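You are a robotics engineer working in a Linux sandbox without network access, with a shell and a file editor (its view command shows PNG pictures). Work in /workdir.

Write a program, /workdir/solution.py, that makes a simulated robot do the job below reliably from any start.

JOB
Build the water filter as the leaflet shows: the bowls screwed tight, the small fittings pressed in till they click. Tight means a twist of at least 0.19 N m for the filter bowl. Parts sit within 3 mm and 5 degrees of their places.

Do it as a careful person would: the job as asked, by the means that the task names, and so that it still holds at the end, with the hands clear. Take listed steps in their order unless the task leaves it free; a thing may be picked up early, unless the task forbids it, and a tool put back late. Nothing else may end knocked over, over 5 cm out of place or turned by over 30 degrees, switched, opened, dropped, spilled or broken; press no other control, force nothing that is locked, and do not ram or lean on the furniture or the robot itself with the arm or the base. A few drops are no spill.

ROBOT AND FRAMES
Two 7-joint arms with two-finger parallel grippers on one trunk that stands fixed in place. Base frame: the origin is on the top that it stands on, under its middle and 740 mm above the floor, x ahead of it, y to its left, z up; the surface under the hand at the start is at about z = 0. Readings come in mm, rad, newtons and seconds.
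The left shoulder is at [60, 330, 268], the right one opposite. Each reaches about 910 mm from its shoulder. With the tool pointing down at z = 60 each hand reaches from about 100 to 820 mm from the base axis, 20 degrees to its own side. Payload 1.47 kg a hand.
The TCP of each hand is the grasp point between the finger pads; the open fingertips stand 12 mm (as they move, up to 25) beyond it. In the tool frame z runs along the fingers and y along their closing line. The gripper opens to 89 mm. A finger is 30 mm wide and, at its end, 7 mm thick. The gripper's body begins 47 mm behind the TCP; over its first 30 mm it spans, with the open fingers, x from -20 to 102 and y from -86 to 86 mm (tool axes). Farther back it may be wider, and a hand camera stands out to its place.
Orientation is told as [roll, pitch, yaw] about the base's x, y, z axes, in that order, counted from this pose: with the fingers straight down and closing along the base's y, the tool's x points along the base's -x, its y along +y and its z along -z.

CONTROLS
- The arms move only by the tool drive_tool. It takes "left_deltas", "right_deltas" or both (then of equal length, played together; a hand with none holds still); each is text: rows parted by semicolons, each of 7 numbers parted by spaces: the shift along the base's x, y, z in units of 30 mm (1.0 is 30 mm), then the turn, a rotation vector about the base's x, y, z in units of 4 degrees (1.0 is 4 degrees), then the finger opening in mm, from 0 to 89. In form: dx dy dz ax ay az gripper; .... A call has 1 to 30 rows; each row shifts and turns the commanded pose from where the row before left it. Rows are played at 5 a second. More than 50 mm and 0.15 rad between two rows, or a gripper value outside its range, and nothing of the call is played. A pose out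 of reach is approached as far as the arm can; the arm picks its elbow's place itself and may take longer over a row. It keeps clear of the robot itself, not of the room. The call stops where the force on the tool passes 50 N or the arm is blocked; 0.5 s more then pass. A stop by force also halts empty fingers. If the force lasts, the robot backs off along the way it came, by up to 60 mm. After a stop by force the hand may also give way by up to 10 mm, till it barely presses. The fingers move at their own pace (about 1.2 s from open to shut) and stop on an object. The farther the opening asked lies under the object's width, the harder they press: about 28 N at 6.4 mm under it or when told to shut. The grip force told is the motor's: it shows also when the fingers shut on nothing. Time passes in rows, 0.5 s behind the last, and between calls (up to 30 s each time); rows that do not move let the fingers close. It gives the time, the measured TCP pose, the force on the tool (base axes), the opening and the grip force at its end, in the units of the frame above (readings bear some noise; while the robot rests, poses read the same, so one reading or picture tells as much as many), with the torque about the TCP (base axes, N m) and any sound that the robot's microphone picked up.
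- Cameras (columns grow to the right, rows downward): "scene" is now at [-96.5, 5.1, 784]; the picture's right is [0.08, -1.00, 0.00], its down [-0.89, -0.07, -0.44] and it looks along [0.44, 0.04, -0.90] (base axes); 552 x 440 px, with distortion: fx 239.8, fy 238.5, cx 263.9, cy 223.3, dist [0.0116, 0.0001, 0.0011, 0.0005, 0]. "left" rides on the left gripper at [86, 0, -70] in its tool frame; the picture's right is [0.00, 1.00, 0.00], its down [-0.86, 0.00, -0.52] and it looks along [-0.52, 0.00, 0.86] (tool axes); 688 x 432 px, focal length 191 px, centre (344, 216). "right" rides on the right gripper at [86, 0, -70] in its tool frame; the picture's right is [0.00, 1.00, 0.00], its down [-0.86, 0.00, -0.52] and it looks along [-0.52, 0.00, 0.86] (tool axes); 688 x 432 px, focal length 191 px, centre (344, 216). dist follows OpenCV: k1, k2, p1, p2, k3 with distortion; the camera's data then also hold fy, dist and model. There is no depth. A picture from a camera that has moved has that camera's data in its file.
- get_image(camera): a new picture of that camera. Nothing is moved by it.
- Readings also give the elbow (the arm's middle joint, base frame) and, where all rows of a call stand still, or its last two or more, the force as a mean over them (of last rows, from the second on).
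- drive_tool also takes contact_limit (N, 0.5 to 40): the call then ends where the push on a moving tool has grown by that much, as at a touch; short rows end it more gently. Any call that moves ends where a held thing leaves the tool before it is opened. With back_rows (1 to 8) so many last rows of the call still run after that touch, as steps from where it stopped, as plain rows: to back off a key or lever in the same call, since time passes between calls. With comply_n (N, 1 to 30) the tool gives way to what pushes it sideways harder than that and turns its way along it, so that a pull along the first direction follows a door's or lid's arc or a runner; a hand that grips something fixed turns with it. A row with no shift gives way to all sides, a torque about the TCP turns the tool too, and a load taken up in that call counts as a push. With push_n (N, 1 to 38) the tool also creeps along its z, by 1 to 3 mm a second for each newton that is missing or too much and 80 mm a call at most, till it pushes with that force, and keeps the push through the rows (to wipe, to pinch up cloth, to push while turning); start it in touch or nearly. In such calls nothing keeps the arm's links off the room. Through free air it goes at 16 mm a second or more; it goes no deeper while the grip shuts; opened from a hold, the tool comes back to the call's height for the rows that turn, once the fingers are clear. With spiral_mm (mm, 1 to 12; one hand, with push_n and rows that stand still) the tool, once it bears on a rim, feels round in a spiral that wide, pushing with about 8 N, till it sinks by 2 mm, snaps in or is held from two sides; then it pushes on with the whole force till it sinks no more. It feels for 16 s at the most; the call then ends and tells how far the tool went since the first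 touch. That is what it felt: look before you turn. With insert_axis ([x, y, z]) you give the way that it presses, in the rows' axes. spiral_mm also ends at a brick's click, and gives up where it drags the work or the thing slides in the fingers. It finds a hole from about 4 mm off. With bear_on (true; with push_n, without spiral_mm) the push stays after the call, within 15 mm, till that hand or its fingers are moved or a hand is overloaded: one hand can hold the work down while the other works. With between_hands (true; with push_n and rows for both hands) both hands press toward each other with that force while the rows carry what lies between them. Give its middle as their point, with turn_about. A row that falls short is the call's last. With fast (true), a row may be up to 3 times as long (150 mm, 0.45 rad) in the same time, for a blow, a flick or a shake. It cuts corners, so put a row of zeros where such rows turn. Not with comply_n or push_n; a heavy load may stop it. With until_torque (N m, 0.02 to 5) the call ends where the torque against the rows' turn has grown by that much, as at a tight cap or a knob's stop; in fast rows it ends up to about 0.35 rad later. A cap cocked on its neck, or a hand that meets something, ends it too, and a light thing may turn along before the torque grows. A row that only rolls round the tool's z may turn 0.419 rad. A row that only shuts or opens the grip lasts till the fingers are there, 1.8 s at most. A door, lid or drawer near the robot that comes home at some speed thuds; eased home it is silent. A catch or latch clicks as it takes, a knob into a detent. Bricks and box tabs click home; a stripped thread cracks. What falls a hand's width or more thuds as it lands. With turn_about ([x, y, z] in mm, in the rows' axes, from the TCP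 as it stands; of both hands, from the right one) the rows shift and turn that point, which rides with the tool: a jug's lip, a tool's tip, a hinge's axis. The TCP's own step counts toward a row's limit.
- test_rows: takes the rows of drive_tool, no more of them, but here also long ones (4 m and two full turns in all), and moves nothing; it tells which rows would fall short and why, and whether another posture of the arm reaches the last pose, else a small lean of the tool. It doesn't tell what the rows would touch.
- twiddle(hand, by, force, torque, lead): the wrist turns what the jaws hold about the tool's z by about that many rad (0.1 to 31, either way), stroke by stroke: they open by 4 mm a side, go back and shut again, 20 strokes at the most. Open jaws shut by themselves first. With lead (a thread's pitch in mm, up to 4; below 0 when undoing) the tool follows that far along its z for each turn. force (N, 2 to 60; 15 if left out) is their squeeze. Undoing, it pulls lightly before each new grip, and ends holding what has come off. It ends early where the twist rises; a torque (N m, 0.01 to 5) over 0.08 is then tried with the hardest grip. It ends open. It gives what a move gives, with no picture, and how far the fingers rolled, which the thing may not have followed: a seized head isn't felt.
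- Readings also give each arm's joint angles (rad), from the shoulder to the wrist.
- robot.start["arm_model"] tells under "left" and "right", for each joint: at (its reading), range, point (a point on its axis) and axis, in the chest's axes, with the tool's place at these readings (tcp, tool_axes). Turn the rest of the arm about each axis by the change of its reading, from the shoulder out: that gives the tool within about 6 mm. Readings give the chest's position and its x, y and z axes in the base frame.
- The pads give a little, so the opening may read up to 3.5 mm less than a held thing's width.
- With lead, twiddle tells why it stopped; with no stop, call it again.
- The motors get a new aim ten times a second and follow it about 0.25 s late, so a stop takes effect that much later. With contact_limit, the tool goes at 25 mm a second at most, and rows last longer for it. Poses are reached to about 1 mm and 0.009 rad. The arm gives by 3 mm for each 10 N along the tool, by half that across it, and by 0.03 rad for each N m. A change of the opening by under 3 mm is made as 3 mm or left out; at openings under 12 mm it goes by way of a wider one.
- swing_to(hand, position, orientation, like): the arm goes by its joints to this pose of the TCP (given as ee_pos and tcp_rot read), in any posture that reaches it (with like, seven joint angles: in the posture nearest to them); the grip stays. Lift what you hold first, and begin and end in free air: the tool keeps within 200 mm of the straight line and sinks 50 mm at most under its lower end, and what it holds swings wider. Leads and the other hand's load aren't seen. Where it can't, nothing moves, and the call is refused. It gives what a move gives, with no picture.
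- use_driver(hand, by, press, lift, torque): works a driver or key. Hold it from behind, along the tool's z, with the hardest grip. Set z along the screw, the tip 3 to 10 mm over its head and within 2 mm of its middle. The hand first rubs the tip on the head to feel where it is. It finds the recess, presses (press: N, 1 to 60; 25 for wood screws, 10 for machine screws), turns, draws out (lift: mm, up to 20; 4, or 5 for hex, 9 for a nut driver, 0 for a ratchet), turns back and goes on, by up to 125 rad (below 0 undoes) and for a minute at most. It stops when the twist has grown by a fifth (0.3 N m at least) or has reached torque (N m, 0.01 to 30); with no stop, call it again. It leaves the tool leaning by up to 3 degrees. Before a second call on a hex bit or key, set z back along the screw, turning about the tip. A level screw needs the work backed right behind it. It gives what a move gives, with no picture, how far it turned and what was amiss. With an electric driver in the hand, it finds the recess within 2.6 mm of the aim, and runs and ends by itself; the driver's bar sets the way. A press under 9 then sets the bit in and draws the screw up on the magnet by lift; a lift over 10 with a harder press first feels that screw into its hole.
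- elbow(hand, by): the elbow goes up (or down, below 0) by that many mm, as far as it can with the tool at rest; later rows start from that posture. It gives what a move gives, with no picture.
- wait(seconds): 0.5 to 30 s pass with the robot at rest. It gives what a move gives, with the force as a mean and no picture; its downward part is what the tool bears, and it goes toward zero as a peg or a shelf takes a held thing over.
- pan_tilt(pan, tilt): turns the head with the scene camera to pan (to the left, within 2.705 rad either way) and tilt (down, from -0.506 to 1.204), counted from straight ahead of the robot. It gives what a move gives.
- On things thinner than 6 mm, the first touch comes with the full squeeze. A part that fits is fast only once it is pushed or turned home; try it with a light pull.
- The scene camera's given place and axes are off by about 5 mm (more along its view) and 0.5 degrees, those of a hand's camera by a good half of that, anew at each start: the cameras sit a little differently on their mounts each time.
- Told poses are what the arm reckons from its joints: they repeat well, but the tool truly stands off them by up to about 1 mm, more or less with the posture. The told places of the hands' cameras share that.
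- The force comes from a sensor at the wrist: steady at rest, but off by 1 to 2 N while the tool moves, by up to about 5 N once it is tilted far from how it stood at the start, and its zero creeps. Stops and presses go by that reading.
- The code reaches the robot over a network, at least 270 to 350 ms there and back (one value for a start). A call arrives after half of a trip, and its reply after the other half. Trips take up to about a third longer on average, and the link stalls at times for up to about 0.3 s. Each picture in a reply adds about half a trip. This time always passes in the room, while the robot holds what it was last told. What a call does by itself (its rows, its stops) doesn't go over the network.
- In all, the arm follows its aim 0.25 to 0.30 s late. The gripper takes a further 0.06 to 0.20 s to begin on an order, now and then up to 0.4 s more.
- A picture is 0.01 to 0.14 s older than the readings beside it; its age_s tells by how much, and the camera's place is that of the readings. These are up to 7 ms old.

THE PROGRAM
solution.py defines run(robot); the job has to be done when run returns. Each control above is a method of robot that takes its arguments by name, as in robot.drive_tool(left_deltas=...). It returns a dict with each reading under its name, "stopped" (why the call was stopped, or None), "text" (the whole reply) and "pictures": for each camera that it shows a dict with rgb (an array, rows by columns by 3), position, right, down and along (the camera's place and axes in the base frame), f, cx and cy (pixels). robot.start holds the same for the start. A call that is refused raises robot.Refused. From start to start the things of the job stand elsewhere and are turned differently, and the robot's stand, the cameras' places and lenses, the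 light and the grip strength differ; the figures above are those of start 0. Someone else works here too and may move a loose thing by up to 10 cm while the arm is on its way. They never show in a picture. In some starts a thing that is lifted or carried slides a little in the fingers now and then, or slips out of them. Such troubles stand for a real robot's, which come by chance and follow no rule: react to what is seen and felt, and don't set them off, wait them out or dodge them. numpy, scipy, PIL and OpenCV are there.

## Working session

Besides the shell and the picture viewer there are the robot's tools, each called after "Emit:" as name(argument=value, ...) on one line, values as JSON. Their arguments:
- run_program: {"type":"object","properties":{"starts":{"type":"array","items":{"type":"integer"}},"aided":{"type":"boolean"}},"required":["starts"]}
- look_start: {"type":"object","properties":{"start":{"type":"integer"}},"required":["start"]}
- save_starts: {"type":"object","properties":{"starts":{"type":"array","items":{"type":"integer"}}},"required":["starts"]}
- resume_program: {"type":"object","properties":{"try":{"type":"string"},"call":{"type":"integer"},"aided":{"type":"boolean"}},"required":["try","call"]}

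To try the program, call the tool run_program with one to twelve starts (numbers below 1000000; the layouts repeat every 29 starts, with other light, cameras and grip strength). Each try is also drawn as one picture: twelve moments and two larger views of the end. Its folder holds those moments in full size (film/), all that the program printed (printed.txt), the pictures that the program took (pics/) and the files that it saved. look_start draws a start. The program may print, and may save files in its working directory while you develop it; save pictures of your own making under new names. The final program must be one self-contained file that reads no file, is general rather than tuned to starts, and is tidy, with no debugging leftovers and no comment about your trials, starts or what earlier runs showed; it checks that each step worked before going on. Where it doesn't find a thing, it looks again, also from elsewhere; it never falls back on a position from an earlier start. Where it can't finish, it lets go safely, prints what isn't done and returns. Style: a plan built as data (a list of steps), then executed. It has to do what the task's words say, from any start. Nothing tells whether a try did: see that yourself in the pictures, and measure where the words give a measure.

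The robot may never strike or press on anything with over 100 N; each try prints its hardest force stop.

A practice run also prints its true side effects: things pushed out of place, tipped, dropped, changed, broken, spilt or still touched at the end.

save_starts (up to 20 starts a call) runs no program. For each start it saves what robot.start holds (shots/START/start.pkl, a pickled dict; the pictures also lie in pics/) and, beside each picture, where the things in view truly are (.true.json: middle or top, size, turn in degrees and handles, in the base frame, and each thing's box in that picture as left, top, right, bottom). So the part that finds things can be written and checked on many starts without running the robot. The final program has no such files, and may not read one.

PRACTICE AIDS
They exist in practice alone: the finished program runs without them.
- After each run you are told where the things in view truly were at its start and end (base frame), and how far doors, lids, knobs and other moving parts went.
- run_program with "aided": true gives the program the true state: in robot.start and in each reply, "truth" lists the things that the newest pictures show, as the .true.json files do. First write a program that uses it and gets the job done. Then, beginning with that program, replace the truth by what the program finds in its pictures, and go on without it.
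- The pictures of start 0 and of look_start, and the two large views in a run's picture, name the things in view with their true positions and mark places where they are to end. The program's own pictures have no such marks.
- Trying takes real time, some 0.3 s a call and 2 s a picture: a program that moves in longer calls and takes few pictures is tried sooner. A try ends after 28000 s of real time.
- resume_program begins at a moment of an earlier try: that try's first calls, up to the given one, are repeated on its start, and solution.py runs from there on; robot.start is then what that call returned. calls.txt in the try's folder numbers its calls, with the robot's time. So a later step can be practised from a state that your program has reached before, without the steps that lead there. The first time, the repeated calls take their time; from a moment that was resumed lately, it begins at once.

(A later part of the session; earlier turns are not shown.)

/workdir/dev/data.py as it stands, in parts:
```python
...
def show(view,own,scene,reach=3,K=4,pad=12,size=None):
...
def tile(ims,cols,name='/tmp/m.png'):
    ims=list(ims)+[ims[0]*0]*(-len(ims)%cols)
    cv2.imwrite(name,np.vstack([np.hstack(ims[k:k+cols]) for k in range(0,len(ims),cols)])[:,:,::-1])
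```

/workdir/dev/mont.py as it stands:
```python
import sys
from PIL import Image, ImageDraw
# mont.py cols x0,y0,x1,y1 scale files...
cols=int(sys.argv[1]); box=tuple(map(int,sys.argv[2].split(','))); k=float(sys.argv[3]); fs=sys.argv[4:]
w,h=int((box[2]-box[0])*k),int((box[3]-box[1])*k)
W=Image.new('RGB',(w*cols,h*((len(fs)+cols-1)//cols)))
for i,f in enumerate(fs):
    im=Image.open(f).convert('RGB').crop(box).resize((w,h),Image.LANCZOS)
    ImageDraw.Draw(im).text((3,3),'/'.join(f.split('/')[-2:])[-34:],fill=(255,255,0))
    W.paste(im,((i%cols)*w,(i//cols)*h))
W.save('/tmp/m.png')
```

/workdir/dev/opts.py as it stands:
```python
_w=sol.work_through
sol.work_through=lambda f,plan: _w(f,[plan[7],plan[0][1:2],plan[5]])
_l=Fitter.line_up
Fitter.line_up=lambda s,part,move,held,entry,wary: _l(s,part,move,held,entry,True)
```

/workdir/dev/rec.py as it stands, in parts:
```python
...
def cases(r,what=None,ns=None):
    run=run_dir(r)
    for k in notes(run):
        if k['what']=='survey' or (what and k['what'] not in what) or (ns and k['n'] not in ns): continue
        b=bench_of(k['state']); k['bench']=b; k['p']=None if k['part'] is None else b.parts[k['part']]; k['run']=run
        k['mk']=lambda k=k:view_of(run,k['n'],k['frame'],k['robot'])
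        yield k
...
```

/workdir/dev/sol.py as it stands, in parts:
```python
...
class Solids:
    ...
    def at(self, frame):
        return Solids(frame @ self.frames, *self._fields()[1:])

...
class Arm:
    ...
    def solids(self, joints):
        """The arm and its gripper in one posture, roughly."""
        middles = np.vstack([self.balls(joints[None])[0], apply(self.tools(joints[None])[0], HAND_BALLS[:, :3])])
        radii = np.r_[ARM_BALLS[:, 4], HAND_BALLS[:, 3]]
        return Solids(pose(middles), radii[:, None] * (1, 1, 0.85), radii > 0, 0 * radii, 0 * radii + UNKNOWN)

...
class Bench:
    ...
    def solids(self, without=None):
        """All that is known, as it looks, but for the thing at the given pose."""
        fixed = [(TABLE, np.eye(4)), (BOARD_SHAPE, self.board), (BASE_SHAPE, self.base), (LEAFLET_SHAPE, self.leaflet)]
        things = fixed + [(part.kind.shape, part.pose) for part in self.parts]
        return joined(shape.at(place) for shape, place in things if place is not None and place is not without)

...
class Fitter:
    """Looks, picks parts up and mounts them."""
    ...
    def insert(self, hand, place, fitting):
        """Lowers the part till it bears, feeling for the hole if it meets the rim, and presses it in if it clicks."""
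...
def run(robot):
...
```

```bash
cd /workdir; cat src/f_bench.py; cat dev/rec.py
```

```text
# ---------------------------------------------------------------------------------------------------- what is known

ON_THE_TABLE = firmness((30, 30, 0.05), (0.0005, 0.0005, 0.2))
HOLDER_FLOOR, HOLDER_PIVOT = 9.5, 7 * Z
HOLDER_LEANS = np.vstack([np.zeros(3), 7 * DEG * yawed(UPRIGHT, 8) @ X])


@dataclass(eq=False)
class Part:
    """A part: its pose if that is known, its pose in the base's frame once it is mounted, and what has been learnt of it."""
    name: str
    kind: Kind
    pose: np.ndarray = None
    seat: np.ndarray = None
    clicked: bool = False
    screwed: float = 0.0
    missed: bool = False
    certain: bool = False
    doubted: list = field(default_factory=list)

    def doubts(self, place):
        """How often the part has turned out not to be in about this pose."""
        return sum(self.kind.apart(place, wrong) < 12 for wrong in self.doubted)

    def stands_at(self, seat):
        off = (apply(self.pose, [self.kind.middle]) - apply(seat, [self.kind.middle]))[0]
        upright = abs(self.pose[2, 2]) if self.kind.reversible else self.pose[2, 2]
        return np.hypot(*off[:2]) < 4 and -11 < off[2] < 4 and upright > 0.99


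class Bench:
    """Where the board, the base, the leaflet and the parts are, as last seen."""

    def __init__(self, parts):
        self.parts = parts
        self.board = self.base = self.leaflet = None

    def loose(self):
        return [part for part in self.parts if part.seat is None]

    def put_base(self, base):
        self.base = base
        for part in self.parts:
            if part.seat is not None:
                part.pose = base @ part.seat

    def solids(self, without=None):
        """All that is known, as it looks, but for the thing at the given pose."""
        fixed = [(TABLE, np.eye(4)), (BOARD_SHAPE, self.board), (BASE_SHAPE, self.base), (LEAFLET_SHAPE, self.leaflet)]
        things = fixed + [(part.kind.shape, part.pose) for part in self.parts]
        return joined(shape.at(place) for shape, place in things if place is not None and place is not without)

    def obstacles(self, without=None, margin=1.0, flat=True):
        """All that must not be touched, loose things enlarged by a margin; flat takes in the table and the board."""
        things = [(HOLDER_POSTS.grown(margin), self.board), (WALL, self.board), (BASE_BULK, self.base),
                  (LEAFLET_BULK.grown(1 + 9 * margin), self.leaflet)] + [(TABLE, np.eye(4)), (BOARD_BULK, self.board)] * flat
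        things += [(part.kind.shape.grown(margin * (3 if part.seat is None else 1)), part.pose) for part in self.parts if part is not without]
        return joined(shape.at(place) for shape, place in things if place is not None)

    def floor(self, places):
        """The height of the flat top under places."""
        height = np.zeros(places.shape[:-1])
        for frame, half, top in ((self.board, (130, 330), 8), (self.base, (48, 165), 40)):
            if frame is not None:
                height[(np.abs((places[..., :2] - frame[:2, 3]) @ frame[:2, :2]) < half).all(-1)] = top
        return height

    def floors(self, spot=None):
        """The flat tops under the cells of the evidence, and NaN away from the spot or, without one, from the work."""
        cells = np.stack(np.meshgrid(*map(np.arange, Evidence.COUNT[:2]), indexing="ij"), -1)
        places = Evidence.CORNER[:2] + cells * Evidence.CELL[:2]
        if spot is not None:
            near = np.linalg.norm(places - spot[:2], axis=-1) < 90
        else:
            near = self.board is None or (np.abs((places - self.board[:2, 3]) @ self.board[:2, :2]) < (360, 560)).all(-1)
        return np.where(near, self.floor(places), np.nan)

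    def holders(self, kind, leans=(np.zeros(3),)):
        """The poses in which a part of this kind would stand, or lean, in the board's holders."""
        turns, flat = [UPRIGHT] if kind.round else yawed(UPRIGHT, 24), shifted(self.board, -self.board[2, 3] * Z)
        return [flat @ pose((*place, HOLDER_FLOOR), turn) @ turned(np.eye(4), lean, HOLDER_PIVOT)
                for place, turn, lean in product(HOLDERS, turns, leans) if kind.fits_holder]

    def in_holder(self, frame):
        return frame[2, 2] > 0.95 and HOLDER_POSTS.at(self.board).distance(frame[:3, 3] + HOLDER_PIVOT) < -3

    def rested(self, kind, frame):
        """The pose near this one in which the part would be at rest, or None where it must lean on something else."""
        if self.in_holder(frame):
            offsets = HOLDER_POSTS.at(self.board).frames[:, :3, 3] - apply(frame, [HOLDER_PIVOT])
            return shifted(frame, (*min(offsets[:, :2], key=np.linalg.norm), HOLDER_FLOOR - frame[2, 3]))
        centre, tilt = apply(frame, [kind.centre])[0], np.zeros(3)
        skin = apply(frame, kind.skin) - centre
        skin = skin[skin[:, 2] < skin[:, 2].min() + 22]
        for step in np.array([2.7, 0.9, 0.3, 0.1]) * DEG:
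            tilts = tilt + step * np.array(list(product(range(-2, 3), range(-2, 3), [0])))
            points = skin @ np.swapaxes(rot(tilts), 1, 2)
            heights = (self.floor(points[..., :2] + centre[:2]) - points[..., 2]).max(1)
            best = (heights + 1.5 * np.linalg.norm(tilts, axis=1)).argmin()
            tilt, drop = tilts[best], centre[2] - heights[best]
        return shifted(turned(frame, tilt, centre), -drop * Z) if abs(drop) < 5 and np.abs(tilt).max() < 7.9 * DEG else None

    def find_fixtures(self, evidence):
        """Finds the base, the board and the leaflet; those that are not seen stay as they were known."""
        views, mounted = evidence.views, joined(part.kind.shape.at(part.seat) for part in self.parts if part.seat is not None)
        marks = BASE_MARKS[mounted.distance(BASE_MARKS.frames[:, :3, 3]) > 5] + mounted[mounted.colours < CHROME]
        guesses = evidence.guesses(pattern_of(marks), yawed(UPRIGHT, 144), np.full(144, 8), 0 * self.floors(), count=2)
        self.put_base(self._best(BASE_SHAPE, self.base, guesses, views, 0.5))
        if self.base is None:
            return
        beige = cv2.morphologyEx((evidence.grid(BEIGE, [2])[..., 2] > 110).astype(np.uint8), cv2.MORPH_OPEN, np.ones((5, 5)))
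        patches = [Evidence.CORNER[:2] + line[:, 0, ::-1] * Evidence.CELL[:2] for line in cv2.findContours(beige, cv2.RETR_EXTERNAL, 2)[0]]
        patches = [patch for patch in patches if np.linalg.norm(patch - self.base[:2, 3], axis=1).min() < 180]
        if patches:
            middle, _, angle = cv2.minAreaRect(np.concatenate(patches).astype(np.float32))
            turn = min(yawed(rot(angle * DEG * Z), 4), key=lambda turn: angle_between(turn[:, 0], self.base[:3, 0]))
            self.board = self._best(BOARD_SHAPE, self.board, [pose((*middle, 0), turn)], views, 0.4)
        evidence.explain(BASE_FEATURES.at(self.base) + mounted[mounted.colours != GLASS].at(self.base))
        guesses = evidence.guesses(LEAFLET_PATTERN, yawed(UPRIGHT, 61, 1.2), np.zeros(61), self.floors(), count=3)
        self.leaflet = self._best(LEAFLET_SHAPE, self.leaflet, guesses, views, 0.3)
        if self.leaflet is not None:
            evidence.explain(LEAFLET_SHAPE.at(self.leaflet))

    def _best(self, shape, known, guesses, views, needed):
        fits = [fit(shape, guess, views, self.solids(known), ON_THE_TABLE, (10, 5, 3, 2), np.zeros(3))
                for guess in [known] * (known is not None) + guesses]
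        best = max(fits, key=lambda one: one.match, default=None)
        return best.pose if best and best.match > needed else known

    def find_parts(self, evidence):
        """Finds the loose parts: first those that are still where they were, then the others, then any that has come off."""
        for part in self.loose():
            if part.pose is not None:
                self._accept(part, self.refit(part, part.pose, evidence.views), evidence, part.kind.sure - 0.1)
        for part in self.loose():
            if part.pose is None:
                self._accept(part, self._search(part, evidence), evidence, 0.3)
        covered = [tuple(part.seat[:2, 3]) for part in self.parts if part.kind is BOWL and part.seat is not None]
        for part in self.parts:
            if part.seat is not None and tuple(part.seat[:2, 3]) not in covered and self.refit(part, part.pose, evidence.views).match < 0.3:
                if (found := self._search(part, evidence)) and found.match > part.kind.sure:
                    part.seat, part.clicked = None, False
                    self._accept(part, found, evidence, 0.0)

    def find_closely(self, part, evidence):
        """Finds a part anew in views from near by, also where it leans on something; if it is not there, it is lost."""
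        others = joined(other.kind.shape.at(other.pose) for other in self.parts if other is not part and other.pose is not None)
        evidence.explain(BASE_FEATURES.at(self.base) + others[others.colours != GLASS])
        believed = part.pose
        self._accept(part, self._search(part, evidence, believed), evidence, 0.6 * part.kind.sure + 0.05)
        part.certain = True
        part.doubted += [believed] * (part.pose is None)

    def _search(self, part, evidence, near=None):
        """The most likely fit of a part, anywhere or near a pose; poses that have been doubted count for less."""
        kind, views = part.kind, evidence.views
        floors = self.floors(None if near is None else apply(near, [kind.middle])[0])
        fits = [] if near is None else [self.refit(part, near, views)]
        for turns in (kind.rests,) if near is None else (kind.rests, kind.leans):
            guesses = evidence.guesses(kind.pattern, turns, [-kind.lowest(turn) for turn in turns], floors, self.holders(kind, HOLDER_LEANS), 14)
            for number, guess in enumerate(guesses):
                if number < 7 or all(one.match < kind.sure for one in fits):
                    found = self.refit(part, guess, views)
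                    fits += [found] * self._in_view(part, found.pose, views)
            if any(one.match > kind.sure for one in fits):
                break
        return max(fits, key=lambda one: one.match - 0.12 * part.doubts(one.pose), default=None)

    def _in_view(self, part, place, views):
        """Whether a part in this pose would be at least half open to one of the cameras."""
        points, scene = apply(place, part.kind.marks), self.solids(part.pose)
        return any((scene.cast(view.eye, points - view.eye)[0] > 0.98).mean() > 0.5 for view in best_views(views, points.mean(0)))

    def _accept(self, part, found, evidence, needed):
        shape = part.kind.shape
        part.pose = self.settle(part, found, evidence.views) if found and found.match > needed else None
        if part.pose is not None:
            part.certain = found.match > part.kind.sure - 0.05 and not part.doubts(part.pose)
            evidence.explain(shape[shape.colours != GLASS].at(part.pose))

    def refit(self, part, guess, views, firm=firmness((15, 15, 5), (0.15, 0.15, 0.4)), reaches=(6, 4, 2), pivot=None):
        """Fits a part near the guess."""
        if len(views) > 1:
            views = best_views(views, apply(guess, [part.kind.middle])[0])
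        return fit(part.kind.shape, guess, views, self.solids(part.pose), firm, reaches, part.kind.middle if pivot is None else pivot)

    def settle(self, part, found, views):
        """The pose of a fit, put at rest where the views agree with that."""
        rest = self.rested(part.kind, found.pose)
        if rest is None:
            return found.pose
        if self.in_holder(rest):
            again = self.refit(part, rest, views, firmness((1, 1, 0.05), (0.1, 0.1, 0.2)), (6, 4, 2), HOLDER_PIVOT)
        else:
            again = self.refit(part, rest, views, firmness((5, 5, 0.05), (0.002, 0.002, 0.2)), (4, 2))
        return again.pose if again.match > found.match - 0.25 else found.pose
import sys,pickle,glob,json,os,re
sys.path.insert(0,'/workdir/dev')
import numpy as np, cv2
import sol
from sol import *
import harness
def pics(run):
    calls=[int(l.split()[0]) for l in open(f'{run}/log.txt') if ' get_image ' in l[:24]]
    files=sorted((f for f in glob.glob(f'{run}/pics/*.png') if not os.path.basename(f).startswith('000_')),key=lambda f:int(os.path.basename(f).split('_')[0]))
    return dict(zip(calls[-len(files):],files))
def picture(f):
    d=json.load(open(f[:-4]+'.json')); d['rgb']=cv2.imread(f)[...,::-1].copy(); return d
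def notes(run):
    out=[]; f=open(f'{run}/notes.pkl','rb')
    while True:
        try: out.append(pickle.load(f))
        except EOFError: return out
from data import show,tile
def run_dir(r): return glob.glob(f'/workdir/runs/{r}')[0]
def bench_of(st):
    steps=[s for g in PLAN for s in g]
    parts=sorted([Part("bowl" if s.kind is BOWL else s.name,s.kind) for s in steps],key=lambda p:SEARCH_ORDER.index(p.kind))
    b=Bench(parts); b.base,b.board,b.leaflet=st['base'],st['board'],st['leaflet']
    for p,d in zip(parts,st['parts']): vars(p).update(d)
    return b
def view_of(run,n,frame,robot):
    p=picture(pics(run)[n]); p['n']=n; return View(p,frame,Solids(*robot))
def cases(r,what=None,ns=None):
    run=run_dir(r)
    for k in notes(run):
        if k['what']=='survey' or (what and k['what'] not in what) or (ns and k['n'] not in ns): continue
        b=bench_of(k['state']); k['bench']=b; k['p']=None if k['part'] is None else b.parts[k['part']]; k['run']=run
        k['mk']=lambda k=k:view_of(run,k['n'],k['frame'],k['robot'])
        yield k
class Dummy:
    class Refused(Exception): pass
    def __init__(s,start): s.start=start
def fitter_at(r,n):
    st=pickle.load(open(f'{run_dir(r)}/state_{n}.pkl','rb')); b=bench_of(st)
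    f=Fitter(Dummy(st['readings']),b.parts); harness.restore(f,st); return f
def describe(m):
    if m is None: return 'None'
    A,B=m.start@m.grasp,m.goal@m.grasp
    return '%s %.0f>%.0f@%.0f cam %s w%.0f %s -> %s'%(m.hand.name,np.arccos(-A[2,2].clip(-1,1))/DEG,np.arccos(-B[2,2].clip(-1,1))/DEG,np.arctan2(-B[1,2],-B[0,2])/DEG,'up' if A[2,0]>0 else 'low',m.width,m.start[:3,3].round(),m.goal[:3,3].round())
def choices_of(f):
    b=f.bench; steps=next(s for g in PLAN if (s:=still_open(b,g)))
    c=[(step,part,b.base@pose(step.place)) for step in steps for part in b.loose() if part.kind is step.kind and part.pose is not None]
    return sorted(c,key=lambda c:(steps.index(c[0]),np.linalg.norm((c[1].pose-c[2])[:3,3])))
```

```bash
cd /workdir; cat dev/pic.py; cat dev/data.py | head -50; cat dev/harness.py
```

```text
import sys; sys.path.insert(0,'/workdir/dev')
from rec import *
import subprocess
# pic.py cols crop scale run:call ...
fs=[]
for a in sys.argv[4:]:
    r,n=a.split(':'); P=pics(glob.glob(f'/workdir/runs/{r}')[0]); fs+=[P[min(P,key=lambda k:abs(k-int(m)))] for m in n.split(',')]
subprocess.run(['python3','/workdir/dev/mont.py',*sys.argv[1:4],*fs])
from sol import *
import pickle,glob
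np.set_printoptions(precision=2,suppress=True,linewidth=190)
STARTS=[0,1,3,4,6,7,12,13,18,19,21,22]
def load(s): return pickle.load(open(sorted(glob.glob(f'/workdir/runs/01[12]_start{s}/survey.pkl'))[-1],'rb'))
def cam(P): return pose(P['position'],np.column_stack([P['right'],P['down'],P['along']]))
def toolof(v): r=v['read'];h=v['hand']; return pose(r[h+'_ee_pos'],tool_turn(*r[h+'_tcp_rot']))
def truths(d):
    th={}
    for v in d['views']:
        for t in v['truth']: th[(t['name'],tuple(t['centre']))]=t
    return list(th.values())
def proj(C,pts):
    q=apply(inverse(C),np.atleast_2d(pts)); return q[:,:2]/q[:,2:]*191.2+(344,216),q[:,2]
TABLE=block((-200,800),(-700,750),(-20,0),GREY)
def mkview(v,arms=None,mount=CAMERA_MOUNT,told=False):
    T=cam(v['P'])@inverse(CAMERA_MOUNT) if told else toolof(v); r=v['read']
    rob=(fingers(r[v['hand']+'_finger_gap'])+PALM[:2]).at(T)
    w=View(v['P'],T@mount,rob); w.tool=T; w.hand=v['hand']; return w
def show(view,own,scene,reach=3,K=4,pad=12,size=None):
    own=own[own.colours!=GLASS]; e=view.edges(own,scene,reach)
    uv,_=view.project(own.skin(10)); c=(uv.max(0)+uv.min(0))/2; r=(uv.max(0)-uv.min(0)).max()/2+pad
    if size: K=size/(2*r)
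    M=np.array([[K,0,K*(r-c[0])],[0,K,K*(r-c[1])]]); n=size or int(2*r*K)
    im=cv2.warpAffine(view.rgb,M,(n,n),flags=cv2.INTER_CUBIC)
    if e:
        for p,q,f in zip(view.project(e.points)[0],e.pixels,e.found):
            a=tuple((M@[*p,1]).round().astype(int)); b=tuple((M@[*q,1]).round().astype(int))
            if f: cv2.line(im,a,b,(255,0,255),1)
            cv2.circle(im,a,1,(0,255,0) if f else (255,0,0),-1)
    return im
def tile(ims,cols,name='/tmp/m.png'):
    ims=list(ims)+[ims[0]*0]*(-len(ims)%cols)
    cv2.imwrite(name,np.vstack([np.hstack(ims[k:k+cols]) for k in range(0,len(ims),cols)])[:,:,::-1])
import sys,os,json,pickle,time,traceback,re,shutil
sys.path.insert(0,'/workdir/dev')
import sol
from sol import *
np.set_printoptions(precision=1,suppress=True,linewidth=220)
LIMIT=5
class Spy:
    def __init__(s,r,start): s.r=r; s.start=start; s.Refused=r.Refused; s.n=0; s.truth=[]; s.pic=None; s.alltruth=[]; s.log=open('log.txt','w')
    def __getattr__(s,name):
        def f(**k):
            s.n+=1
            try: x=getattr(s.r,name)(**k)
            except s.Refused as e: s.log.write(f'{s.n} {name} REFUSED {e}\n'); raise
            if 'truth' in x and name=='get_image': s.truth=x['truth']
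            if name=='get_image': s.alltruth=s.alltruth[-11:]+[x.get('truth') or []]; s.pic=(s.n,k['camera']); x['pictures'][k['camera']]['n']=s.n
            h=k.get('hand') or ('left' if 'left_deltas' in k else 'right' if 'right_deltas' in k else None)
            opt={a:b for a,b in k.items() if a not in('left_deltas','right_deltas','position','orientation','like','hand')}
            line=f'{s.n} t{x.get("time",0):.0f} {name} {h or ""} {opt or ""}'
            if h:
                if name=='drive_tool': rows=k[h+'_deltas'].split(';'); line+=f' rows{len(rows)} g{rows[0].split()[-1][:4]}'
                line+=f' p{np.array(x[h+"_ee_pos"])} r{np.array(x[h+"_tcp_rot"])/DEG} F{np.array(x[h+"_ft_force"])} M{x[h+"_moment"]} gap{x[h+"_finger_gap"]}/{x[h+"_gripper_force"]}'
                if name=='swing_to': line+=' dq%.2f'%np.abs(np.array(x[h+'_joint angles'])-k['like']).max()
            line+=' '+' || '.join(l for l in x['text'].split('\n') if l and not re.match(r'(time|left_|right_|chest|head pan|truth|(left|right) joints allow|picture|camera)',l))[:420]*(name!='get_image')
            s.log.write(line+'\n'); s.log.flush(); return x
        return f
def err(spy,part,P):
    key=part.name.split()[-1] if 'cartr' not in part.name else part.name
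    ts=[t for t in spy.truth if key in t['name']]
    if not ts: return ''
    c=apply(P,[part.kind.middle+(1.85*Z if part.kind is KNOB else 0)])[0]; t=min(ts,key=lambda t:np.linalg.norm(t['centre']-c))
    tilt=angle_between(P[:3,2],Z)/DEG
    yaw='' if part.kind.round or tilt>20 else ' yaw%.0f'%((np.arctan2(P[1,0],P[0,0])/DEG-90-t['yaw']+180)%360-180)
    return f'err{c-t["centre"]} tilt{tilt:.0f}/{t["tilt"]}{yaw}'
def delta(a,b,at=None):
    at=np.zeros(3) if at is None else at
    return f'{apply(a,[at])[0]-apply(b,[at])[0]}{rotvec(a[:3,:3]@b[:3,:3].T)/DEG}'
def state(f):
    b=f.bench
    return dict(base=b.base,board=b.board,leaflet=b.leaflet,parts=[{k:v for k,v in vars(p).items() if k!='kind'} for p in b.parts],hands=[(h.mount,h.opening) for h in f.body.hands],
                active=f.body.active.name,doubt=f.in_doubt,readings={k:v for k,v in f.body.readings.items() if k not in('pictures','truth')})
def restore(f,st):
    b=f.bench; b.base,b.board,b.leaflet=st['base'],st['board'],st['leaflet']; f.in_doubt=st['doubt']
    for p,d in zip(b.parts,st['parts']): vars(p).update(d)
    for h,(m,o) in zip(f.body.hands,st['hands']): h.mount,h.opening=m,o; f.body.active=h if h.name==st['active'] else f.body.active
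def run(robot):
    t0=time.time(); st=None; start=robot.start; shutil.copy('/workdir/dev/sol.py','sol_copy.py')
    if 'arm_model' not in start or start['time']>1:
        cfg=json.load(open('/workdir/dev/resume.json')); st=pickle.load(open(f'/workdir/runs/{cfg["try"]}/state_{cfg["call"]}.pkl','rb')); start=st['readings']
    spy=Spy(robot,start); F=[]; T=[]; notes=open('notes.pkl','wb')
    if st: spy.n=cfg['call']
    brief=open('brief.txt','w')
    def say(*a,loud=False):
        line=f'[{spy.n}] '+' '.join(map(str,a)); spy.log.write('#### '+line+'\n'); brief.write(line+'\n'); brief.flush()
        if loud: print(line,flush=True)
    def note(what,**k):
        p=k.get('part'); h=k.get('hand'); v=k.get('view')
        if v is not None:
            pickle.dump(dict(what=what,n=v.picture['n'],cam=spy.pic[1],frame=v.frame,robot=v.robot._fields(),f=v.f,more=[(w.picture['n'],w.frame,w.robot._fields()) for w in k.get('views',[])[:-1]],state=state(F[0]),part=p and F[0].bench.parts.index(p),truth=spy.truth,
                        **{a:(tuple(b) if a=='found' else [tuple(x) for x in b] if a=='fits' else b) for a,b in k.items() if a in('found','fits','before','held','tool','known','goal')}),notes); notes.flush()
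        if what=='begin':
            F.append(k['fitter'])
            if st: restore(F[0],st)
        elif what=='state': pickle.dump(state(F[0]),open(f'state_{spy.n}.pkl','wb'))
        elif what=='move':
            m=k['move']; A,B=m.start@m.grasp,m.goal@m.grasp
            say('MOVE',p.name,m.hand.name,'%.0f>%.0f@%.0f'%(np.arccos(-A[2,2].clip(-1,1))/DEG,np.arccos(-B[2,2].clip(-1,1))/DEG,np.arctan2(-B[1,2],-B[0,2])/DEG),'cam','up' if A[2,0]>0 else 'low','w',m.width,m.start[:3,3].round(),'->',m.goal[:3,3].round(),'final' if k['final'] else 'via','t%.0f cpu%.0f'%(F[0].body.readings['time'],time.process_time()))
        elif what in('recheck','top','round','confirm'): f=k['found']; say(' ',what,p.name if what=='round' else '','%.2f/%d'%(f.match,f.seen),delta(f.pose,k['before'],p.kind.middle),err(spy,p,f.pose))
        elif what=='in_hand':
            f=max(k['fits'],key=lambda f:f.match); f=k['fits'][-1]; say('  in_hand'+'2'*(len(k['views'])>1),*['%.2f/%d'%(f.match,f.seen) for f in k['fits']],delta(inverse(k['tool'])@f.pose,k['held'],p.kind.middle),err(spy,p,f.pose))
        elif what=='sight': f=k['found']; say('  sight %.2f/%d'%(f.match,f.seen),delta(f.pose@inverse(k['known'])@k['goal'],k['goal']))
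        elif what=='grip': say('  grip gap',h.gap,'off',(h.tool-k['pick'])[:3,3],'F',h.force)
        elif what in('down','spiral','press'): say(' ',what,(h.tool-k['place'])[:3,3],'F',h.force,'gap',h.gap,F[0].body.sounds)
        elif what=='inspect':
            pickle.dump(dict(what='survey',near=F[0].bench.parts.index(p),before=k['before'],views=[(v.picture['n'],v.frame,v.robot._fields()) for v in k['views']],state=state(F[0]),truth=spy.alltruth),notes); notes.flush()
            keep=spy.truth; spy.truth=[t for ts in spy.alltruth[-3:] for t in ts]
            say('INSPECT',p.name,len(k['views']),'LOST' if p.pose is None else delta(p.pose,k['before'],p.kind.middle)+' '+err(spy,p,p.pose)); spy.truth=keep
        elif what=='trouble':
            say('TROUBLE',k['text']); T.append(1)
            if len(T)>=LIMIT: raise RuntimeError('too many troubles')
        elif what=='survey':
            pickle.dump(dict(what=what,views=[(v.picture['n'],v.frame,v.robot._fields()) for v in k['views']],state=state(F[0]),truth=spy.alltruth),notes); notes.flush()
            b=F[0].bench; keep=spy.truth; spy.truth=[t for ts in spy.alltruth[-len(k['views']):] for t in ts]
            say('SURVEY',len(k['views']),'base',None if b.base is None else b.base[:3,3],'leaflet',b.leaflet is not None,'|',' | '.join(p.name[:6]+' '+('NONE' if p.pose is None else err(spy,p,p.pose)+'?'*(not p.certain)) for p in b.loose())); spy.truth=keep
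        elif what=='stroke': say('  stroke %.1f'%k['turn'],k['firm'],h.tool[:3,3],'F',h.force,'M',h.moment[2])
        elif what=='end': say('END t%.0f cpu%.0f real%.0f rss%.0f'%(F[0].body.readings['time'],time.process_time(),time.time()-t0,__import__('resource').getrusage(0).ru_maxrss/1e3),loud=True)
        else: say(what,{a:b for a,b in k.items() if isinstance(b,(str,int,float,tuple))})
    sol.note=note
    if os.path.exists('/workdir/dev/opts.py'): exec(open('/workdir/dev/opts.py').read(),dict(vars(sol),sol=sol,START=int(os.getcwd().split('start')[-1])))
    try: sol.run(spy)
    except RuntimeError as e: say('ABORT',e,loud=True)
    except Exception: say(traceback.format_exc()[-700:],loud=True)
```

```bash
cd /workdir; cut -c1-200 runs/018_start6/log.txt | sed -n 45,90p; cat src/e_motion.py
```

```text
44 t104 wait  {'seconds': 0.5} 
45 t0 get_image  {'camera': 'right'} 
46 t106 swing_to right  p[341.9 -15.6 207.3] r[ 16.9 -40.9  -4.5] F[-0.3 -0.3 -0.2] M[0.06, -0.04, -0.01] gap88.7/0.1 dq0.02 
47 t108 swing_to right  p[294.3  -9.7 213.5] r[ 24.4 -28.6 -30. ] F[ 0.  -0.1 -0.3] M[0.03, -0.01, -0.02] gap88.7/0.0 dq0.00 
48 t110 swing_to right  p[291.  -95.3 159.2] r[ -5.3   1.1 -78.9] F[-0.2 -0.1  0.1] M[0.02, -0.03, 0.0] gap88.7/0.1 dq0.01 
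49 t111 wait  {'seconds': 0.5} 
50 t0 get_image  {'camera': 'right'} 
#### [50] INSPECT spout 3 [ 2.7 -2.4 -3.2][ 3.4 -7.4  9.7] err[ 3.3  1.1 -2.4] tilt8/4 yaw13
#### [50] MOVE spout right 38>30@90 cam up w 9.5 [410.   1.   8.] -> [267. -56.  42.] final t111 cpu28
51 t118 swing_to right  p[356.4 -81.7 174.7] r[  18.1    8.5 -125.1] F[-0.2 -0.2  0.1] M[0.03, -0.01, 0.0] gap88.7/0.1 dq0.04 
52 t120 swing_to right  p[363.  -13.  196.4] r[  -2.2   38.  -167.7] F[-0.1 -0.3  0. ] M[0.05, 0.0, 0.0] gap88.7/0.0 dq0.05 
53 t122 wait  {'seconds': 0.5} 
54 t0 get_image  {'camera': 'right'} 
#### [54]   recheck  0.63/147 [-1.9 -0.2 -0. ][-0.1  1.8 -1.5] err[ 1.4  0.8 -2.4] tilt7/4 yaw12
#### [54]   round bowl 0.95/170 [ 2.2  0.6 -0.2][ 0.3 -0.1 -0.1] err[ 1.6  0.1 -0.2] tilt90/90
#### [54]   round bowl 0.93/140 [3.  0.9 0.1][-0.   0.1  0.7] err[ 1.9  0.5 -0.5] tilt89/89
#### [54]   round flow knob 0.92/35 [ 2.9 -0.4  0. ][-0.2  0.   0. ] err[ 1.4 -0.2  0. ] tilt0/0
55 t124 drive_tool right  rows1 g25.5 p[363.2 -13.3 196.3] r[  -2.1   38.  -168.1] F[-0.4 -0.1  0. ] M[0.01, -0.04, -0.03] gap25.7/0.0 
56 t126 drive_tool right  rows3 g25.5 p[361.7 -13.4 176.4] r[  -3.6   35.4 -171.4] F[0.1 0.1 0.2] M[-0.02, 0.04, -0.04] gap25.7/0.1 
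57 t127 wait  {'seconds': 0.5} 
58 t0 get_image  {'camera': 'right'} 
#### [58]   recheck  0.56/162 [-0.   0.1 -0. ][-0.1 -0.1  0.5] err[-0.2 -1.  -1. ] tilt6/4 yaw11
59 t129 drive_tool right  rows1 g25.5 p[361.6 -14.2 176. ] r[  -3.7   34.9 -170.9] F[-0.1 -0.2 -0.1] M[0.04, -0.01, -0.01] gap25.7/0.0 
60 t136 drive_tool right {'contact_limit': 5.0} rows30 g25.5 p[382.2  -9.4  78.4] r[  -3.7   35.2 -170.6] F[-0.4 -0.1  0. ] M[0.02, -0.04, -0.03] gap25.7/0.1 
61 t137 drive_tool right {'contact_limit': 5.0} rows2 g25.5 p[385.5  -7.5  73.3] r[  -3.7   35.2 -170.6] F[-0.2 -0.1  0.2] M[0.01, 0.0, -0.02] gap25.7/0.0 
62 t138 drive_tool right  rows1 g0.00 p[385.3  -7.6  73.3] r[  -3.7   35.2 -170.1] F[0.  0.3 0.1] M[0.01, -0.01, -0.03] gap9.9/27.4 
#### [62]   grip gap 9.9 off [-1.1 -0.2 -0.3] F [0.  0.3 0.1]
63 t140 drive_tool right {'contact_limit': 12.0} rows5 g0.00 p[383.9  -9.4  88.9] r[  -3.7   35.2 -170. ] F[-0.1  0.  -0.8] M[0.01, -0.01, -0.04] gap9.9/27.9 
64 t147 drive_tool right  rows28 g0.00 p[267.3 -43.5 167.4] r[ 0.3 30.5 89.7] F[-0.3 -0.4 -0.9] M[0.03, -0.04, 0.01] gap9.9/28.0 
65 t148 wait  {'seconds': 0.5} 
66 t0 get_image  {'camera': 'right'} 
#### [66]   in_hand 0.38/188 0.38/188 [-1.7  0.1 -0.8][ 0.  -1.7 -0. ] err[ 0.2  2.1 -1.4] tilt2/4 yaw12
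67 t152 swing_to left  p[277.8 499.7 165.3] r[-22.4 -41.6 -78.7] F[ 0.1  0.2 -0.2] M[-0.03, -0.02, -0.02] gap88.7/0.0 dq0.07 
68 t156 swing_to left  p[437.7  88.4 236.5] r[-19.2  -3.7 -40.8] F[ 0.   0.2 -0.1] M[-0.03, -0.01, 0.0] gap88.7/0.1 dq0.02 
69 t157 wait  {'seconds': 0.5} 
70 t0 get_image  {'camera': 'left'} 
#### [70]   in_hand2 0.37/221 0.37/221 [ 1.1 -0.2  0.6][-0.1  1.1 -0.1] err[-0.5 -1.  -1.1] tilt1/4 yaw12
71 t162 swing_to left  p[422.7 531.6 254. ] r[-15.1   3.9   8.8] F[-0.1  0.2 -0.3] M[-0.04, -0.01, 0.0] gap88.7/0.0 dq0.08 
72 t165 swing_to left  p[ 34.7 714.7 268.7] r[-11.   13.6  61.4] F[0.1 0.2 0. ] M[-0.03, 0.0, -0.01] gap88.7/0.1 dq0.09 
#### [72]   sight 0.79/299 [ 1.  -0.6 -0.1][ 0.  -0.   0.1]
73 t167 drive_tool right  rows4 g0.00 p[267.  -42.1 130.4] r[-0.1 29.  89.9] F[-0.1  0.3 -0.3] M[-0.02, -0.02, 0.01] gap9.9/27.3 
74 t168 wait  {'seconds': 0.5} 
75 t0 get_image  {'camera': 'right'} 
#### [75]   in_hand 0.36/188 0.36/188 [-0.8  0.   0.3][ 0. -0.  0.] err[ 0.3 -0.  -1.5] tilt0/5 yaw12
#### [75]   sight 0.68/329 [ 1.2 -1.  -0. ][ 0. -0. -0.]
76 t170 drive_tool right  rows2 g0.00 p[267.4 -42.3 130.6] r[-0.1 29.  89.9] F[-0.3  0.  -0.3] M[0.02, -0.04, 0.01] gap9.9/27.8 
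# ---------------------------------------------------------------------------------------------------- moving

class Body:
    """The robot: passes orders on and keeps the newest readings."""

    def __init__(self, robot):
        self.robot, self.readings = robot, dict(robot.start)
        self.hands = [Hand(self, name, arm) for name, arm in arms_of(robot.start).items()]
        self.active, self.sounds = self.hands[0], []
        self.frame = MAST + joined(hand.arm.column for hand in self.hands)
        self.guards = MAST + joined(hand.arm.guard for hand in self.hands)

    def call(self, control, **arguments):
        try:
            reply = getattr(self.robot, control)(**arguments)
        except self.robot.Refused as refusal:
            raise Refusal(f"{control} was refused: {refusal}") from None
        self.readings.update(reply)
        self.sounds += re.findall(r"snap|pop", " ".join(re.findall(r"heard:.*", reply["text"])))
        return reply

    def other(self, hand):
        return self.hands[hand is self.hands[0]]


class Hand:
    """One arm with its gripper and its camera."""

    def __init__(self, body, name, arm):
        self.body, self.name, self.arm = body, name, arm
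        self.side = np.sign(arm.foot[1])
        self.opening, self.loaded, self.mount, self.failures = OPEN, False, None, []

    def _reading(self, key):
        return np.asarray(self.body.readings[f"{self.name}_{key}"], float)

    tool = property(lambda self: pose(self._reading("ee_pos"), tool_turn(*self._reading("tcp_rot"))))
    joints = property(lambda self: self._reading("joint angles"))
    gap = property(lambda self: float(self._reading("finger_gap")))
    force = property(lambda self: self._reading("ft_force"))
    moment = property(lambda self: self._reading("moment"))
    holding = property(lambda self: self.gap > self.opening + 3 and self._reading("gripper_force") > 10)

    def surroundings(self):
        """The rest of the robot."""
        other = self.body.other(self)
        return self.body.frame + other.arm.solids(other.joints)

    def in_sight(self):
        """The rest of the robot, with the other gripper as it looks."""
        other = self.body.other(self)
        return self.body.frame + other.arm.solids(other.joints)[:len(ARM_BALLS)] + (fingers(other.gap) + PALM).at(other.tool)

    def look(self):
        """A view from the hand at rest."""
        self.body.call("wait", seconds=0.5)
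        picture = self.body.call("get_image", camera=self.name)["pictures"][self.name]
        robot = (fingers(self.gap) + PALM[:2]).at(self.tool) + self.arm.solids(self.joints)[:8] + self.in_sight()
        return View(picture, self.tool @ (CAMERA_MOUNT if self.mount is None else self.mount), robot)

    def calibrate(self, views):
        """Finds how the camera sits from its views of the open fingers, and corrects these views."""
        self.mount = mount_from([View(view.picture, CAMERA_MOUNT, finger_links(OPEN)) for view in views])
        for view in views:
            view.frame = view.frame @ inverse(CAMERA_MOUNT) @ self.mount

    def drive(self, path, **options):
        """Plays poses as rows, counted from the tool's present pose; says what stopped them, if anything."""
        path = np.concatenate([[self.tool], path])
        shifts, turns = np.diff(path[:, :3, 3], axis=0), rotvec(path[1:, :3, :3] @ np.swapaxes(path[:-1, :3, :3], 1, 2))
        rows = [" ".join(f"{value:.4f}" for value in (*shift / 30, *turn / (4 * DEG), self.opening)) for shift, turn in zip(shifts, turns)]
        for first in range(0, len(rows), 30):
            reply = self.body.call("drive_tool", **{f"{self.name}_deltas": ";".join(rows[first:first + 30])}, **options)
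            if self.loaded and not self.holding:
                self.loaded = False
                raise Trouble(f"the {self.name} hand has lost what it held")
            if reply["stopped"] or "out of reach" in reply["text"]:
                return reply["stopped"] or "out of reach"
        return ""

    def travel(self, *poses, step=25.0):
        """Goes through free air by straight legs."""
        if self.drive(through([self.tool, *poses], step=step)) or np.linalg.norm((self.tool - poses[-1])[:3, 3]) > 12:
            raise Trouble(f"the {self.name} hand did not arrive")

    def creep(self, *poses, limit=4.0, step=2.0):
        """Goes slowly by straight legs till the push has grown by the limit; says what stopped it, if anything."""
        return self.drive(through([self.tool, *poses], step=step), contact_limit=limit)

    def grip(self, opening):
        self.opening, self.loaded = float(np.clip(opening, 0, OPEN)), False
        self.drive([self.tool])
        self.loaded = self.holding

    def swing(self, goal, obstacles):
        """Takes the empty hand to a posture by its joints, round the obstacles; where a way is refused, by another."""
        for refused in range(4):
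            if (corners := next(islice(self.routes(goal, obstacles), 3 * refused, None), None)) is None:
                break
            with suppress(Refusal):
                for start, end in pairwise(corners):
                    for joints in np.linspace(start, end, int(np.abs(end - start)[:6].max() / 0.9) + 2)[1:]:
                        self._swing_to(joints)
                return
        raise Trouble(f"no free way for the {self.name} arm")

    def _swing_to(self, joints):
        target = self.arm.tools(joints[None])[0]
        angles = Rotation.from_matrix(target[:3, :3] @ TOOL_DOWN).as_euler("xyz")
        reply = self.body.call("swing_to", hand=self.name, position=target[:3, 3].tolist(), orientation=angles.tolist(), like=joints.tolist())
        if reply["stopped"]:
            raise Trouble(f"the swing was stopped: {reply['stopped']}")

    def park(self, obstacles):
        if np.abs(self.joints - PARKED)[:6].max() > 0.25:
            self.swing(np.r_[PARKED[:6], self.joints[6]], obstacles + self.surroundings())

    def routes(self, goal, obstacles):
        """Chains of postures from the present one to the goal between which the joints can turn evenly."""
        start, chance = self.joints, np.random.default_rng(int(self.body.readings["time"]))
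        needed = min(22.0, self.arm.clearance(np.array([start, goal]), obstacles, True).min() - 3)

        def free(a, b):
            return self.arm.clearance(np.linspace(a, b, int(np.abs(b - a).max() / 0.06) + 2), obstacles, True).min() >= needed

        if free(start, goal):
            yield start, goal
        scatter = chance.normal(size=(300, 7)) * np.linspace(0.15, 0.8, 300)[:, None] * (1, 1, 1, 1, 1, 1, 0.5)
        stops, firsts, lasts = start + chance.random((300, 1)) * (goal - start) + scatter, [], []
        for stop in stops[(self.arm.room(stops) > 0.15) & (self.arm.clearance(stops, obstacles, True) > 30)]:
            first, last = free(start, stop), free(stop, goal)
            if first and last:
                yield start, stop, goal
            firsts, lasts = firsts + [stop] * int(first), lasts + [stop] * int(last)
        for first, last in sorted(product(firsts, lasts), key=lambda pair: np.abs(pair[0] - pair[1]).max())[:150]:
            if free(first, last):
                yield start, first, last, goal

    def go_to(self, targets, obstacles):
        """Swings to the handiest of some poses."""
        choices = self.arm.postures(targets)[0]
        if len(choices):
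            choices = choices[self.arm.clearance(choices, obstacles, True) > 20]
        effort = self.arm.strain(choices) + 0.15 * np.abs(choices - self.joints).sum(1)
        for goal in choices[np.argsort(effort)[:6]]:
            if any(self.routes(goal, obstacles)):
                return self.swing(goal, obstacles)
        raise Trouble(f"the {self.name} hand cannot get there")
```

```bash
cd /workdir; cat > dev/t_show.py <<'E'
import sys; sys.path.insert(0,'/workdir/dev')
from rec import *
# t_show.py part what size cols run...
ims=[]
for r in sys.argv[5:]:
    for k in cases(r,sys.argv[2].split(',')):
        if k['p'] is None or sys.argv[1] not in k['p'].name: continue
        P=k['found'][0] if 'found' in k else k['fits'][-1][0]
        v=k['mk'](); ims.append(show(v,k['p'].kind.shape.at(P),k['bench'].solids(k['p'].pose),size=int(sys.argv[3])))
        cv2.putText(ims[-1],f"{r[4:]} {k['what']} {k['n']}",(3,14),0,.5,(255,255,0),1)
tile(ims,int(sys.argv[4]))
E
OMP_NUM_THREADS=1 python3 dev/t_show.py spout recheck,in_hand,confirm 300 6 018_start6 018_start30 018_start55
```

```text
(no output)
```

View /tmp/m.png

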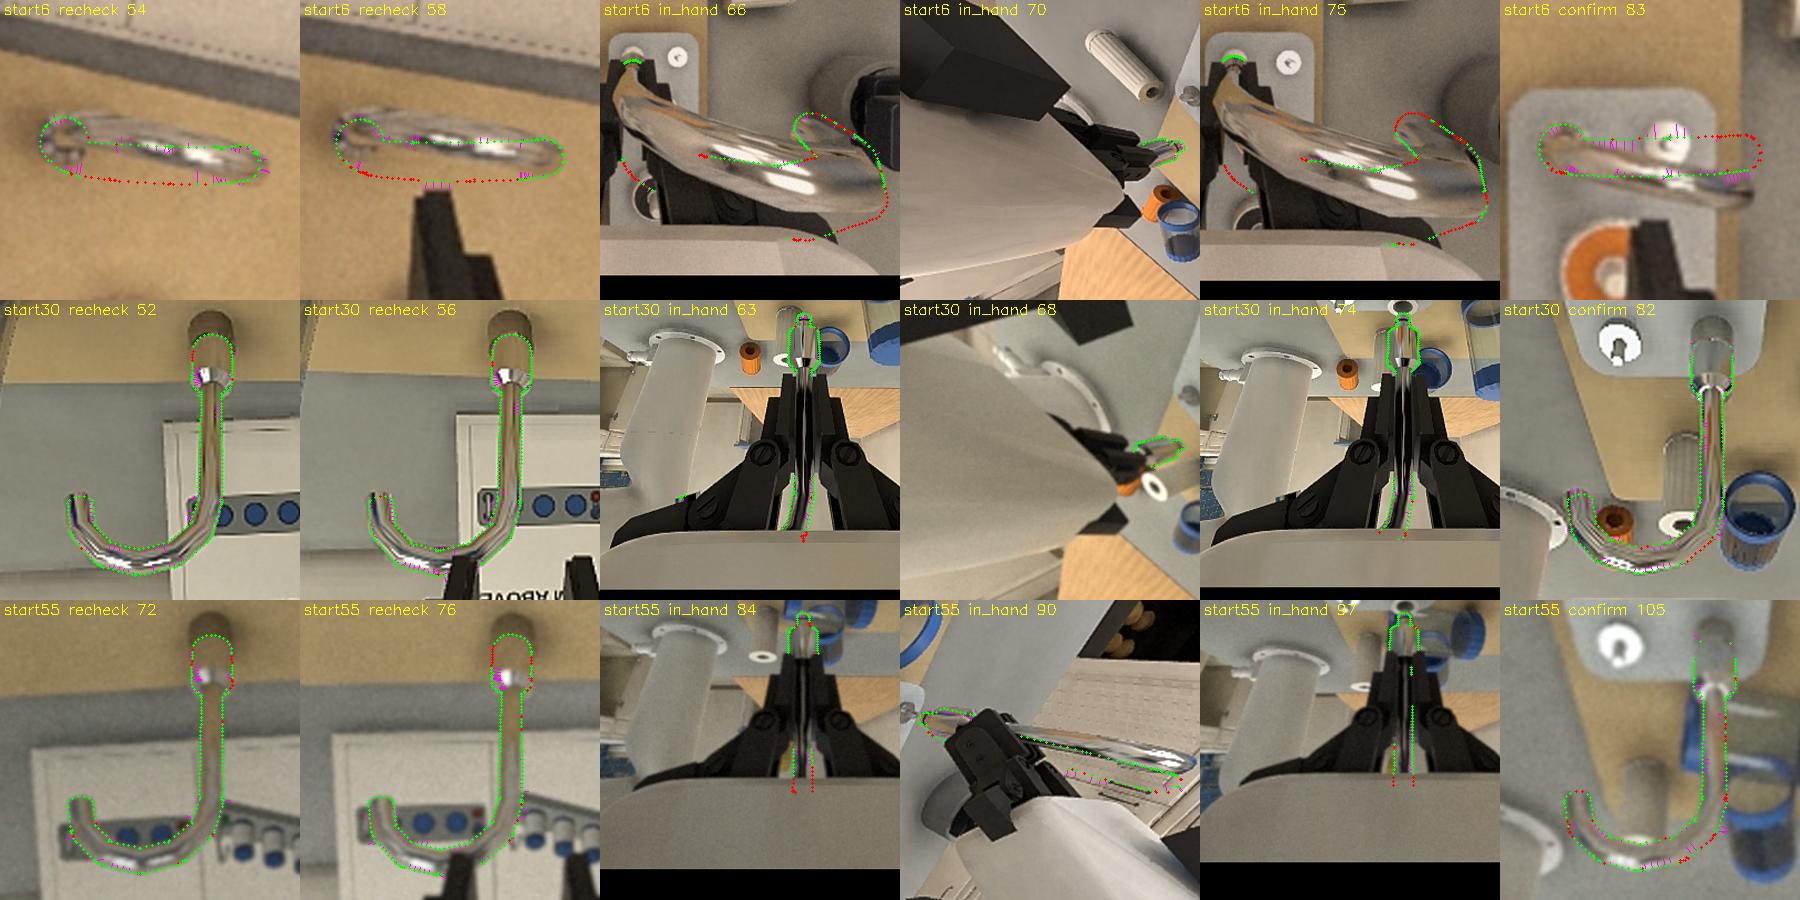

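```bash
cd /workdir
ls runs/018_start6/*.pkl; grep -n "def fingertip" -A6 src/b_robot.py; grep -n "def hand_body" -A12 src/b_robot.py; grep -n "def clear_above" -A14 src/*.py;  grep -n "def stand_off" -A10 src/*.py; cat dev/ed.py
```

```text
runs/018_start6/notes.pkl
runs/018_start6/state_0.pkl
runs/018_start6/state_126.pkl
runs/018_start6/state_160.pkl
runs/018_start6/state_204.pkl
runs/018_start6/state_36.pkl
runs/018_start6/state_83.pkl
37:def fingertip(gap):
38-    """How far the fingertips stand beyond the TCP at this opening."""
39-    return np.sqrt(55.0 ** 2 - (gap / 2 - 9) ** 2) - 29.9
40-
41-
42-def pads(gap):
43-    """The ends of the fingers in the tool frame."""
75:def hand_body(shut, wide):
76-    """Clustered balls over the gripper as its fingers move between two openings, with an allowance round the palm."""
77-    tips, palm, beads = pads(shut).skin(10.0), PALM.skin(17.0), finger_links(wide).beads()
78-    tips, palm = np.vstack([pads(wide).skin(10.0), tips[tips[:, 2] > fingertip(shut) - 1]]), palm[PALM.distance(palm) > -0.5]
79-    return (clustered(np.vstack([tips, beads[:, :3]]), np.r_[np.zeros(len(tips)), beads[:, 3] + 2], 70.0)
80-            + clustered(palm, 7.0, 110.0))
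81-
82-
83-class Arm:
84-    """Kinematics of one arm, for many postures (n, 7) at once."""
85-
86-    def __init__(self, model, chest):
87-        self.zero = np.array(model["at"])
src/g_plan.py:79:def clear_above(tool, obstacles, robot):
src/g_plan.py-80-    """Two poses that lead from the tool's to where the open hand can swing: straight up, and then ahead of the robot."""
src/g_plan.py-81-    shifts = np.array(sorted(product(range(0, 120, 20), [0], range(60, 270, 15)), key=lambda shift: 2 * shift[0] + shift[2]))
src/g_plan.py-82-    above, ahead = (shifted(np.tile(tool, (len(shifts), 1, 1)), shifts * axes) for axes in (Z, X + Z))
src/g_plan.py-83-    best = np.minimum(hand_clearance(above, obstacles), hand_clearance(ahead, obstacles + robot)).clip(max=26).argmax()
src/g_plan.py-84-    return above[best], ahead[best]
src/g_plan.py-85-
src/g_plan.py-86-
src/g_plan.py-87-def stand_off(tool, shape, width):
src/g_plan.py-88-    """The hand round a part, drawn back along its fingers as far as it must be to go straight up past that part."""
src/g_plan.py-89-    for back in (0, 15, 25, 35, 45):
src/g_plan.py-90-        place = shifted(tool, -back * tool[:3, 2])
src/g_plan.py-91-        if shape.clearance(line_of_poses(place, shifted(place, 100 * Z), 5), hand_body(width + 10, width + 10), 1.0).min() > 0:
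src/g_plan.py-92-            break
src/g_plan.py-93-    return place
src/g_plan.py:87:def stand_off(tool, shape, width):
src/g_plan.py-88-    """The hand round a part, drawn back along its fingers as far as it must be to go straight up past that part."""
src/g_plan.py-89-    for back in (0, 15, 25, 35, 45):
src/g_plan.py-90-        place = shifted(tool, -back * tool[:3, 2])
src/g_plan.py-91-        if shape.clearance(line_of_poses(place, shifted(place, 100 * Z), 5), hand_body(width + 10, width + 10), 1.0).min() > 0:
src/g_plan.py-92-            break
src/g_plan.py-93-    return place
src/g_plan.py-94-
src/g_plan.py-95-
src/g_plan.py-96-def viewpoints(points, scene, eyes):
src/g_plan.py-97-    """Tool poses from which the camera sees much of the points, and from other sides than the eyes do; the best first."""
def sub(f,a,b):
    s=open(f).read(); assert s.count(a)==1,(f,a[:60],s.count(a)); open(f,'w').write(s.replace(a,b))
def between(f,a,b,new):
    s=open(f).read(); i=s.index(a); j=s.index(b,i) if b else len(s); open(f,'w').write(s[:i]+new+s[j:])
A,B,C,D,E,F,G,H,I=['/workdir/src/'+n+'.py' for n in 'a_geom b_robot c_parts d_vision e_motion f_bench g_plan h_work i_job'.split()]
```

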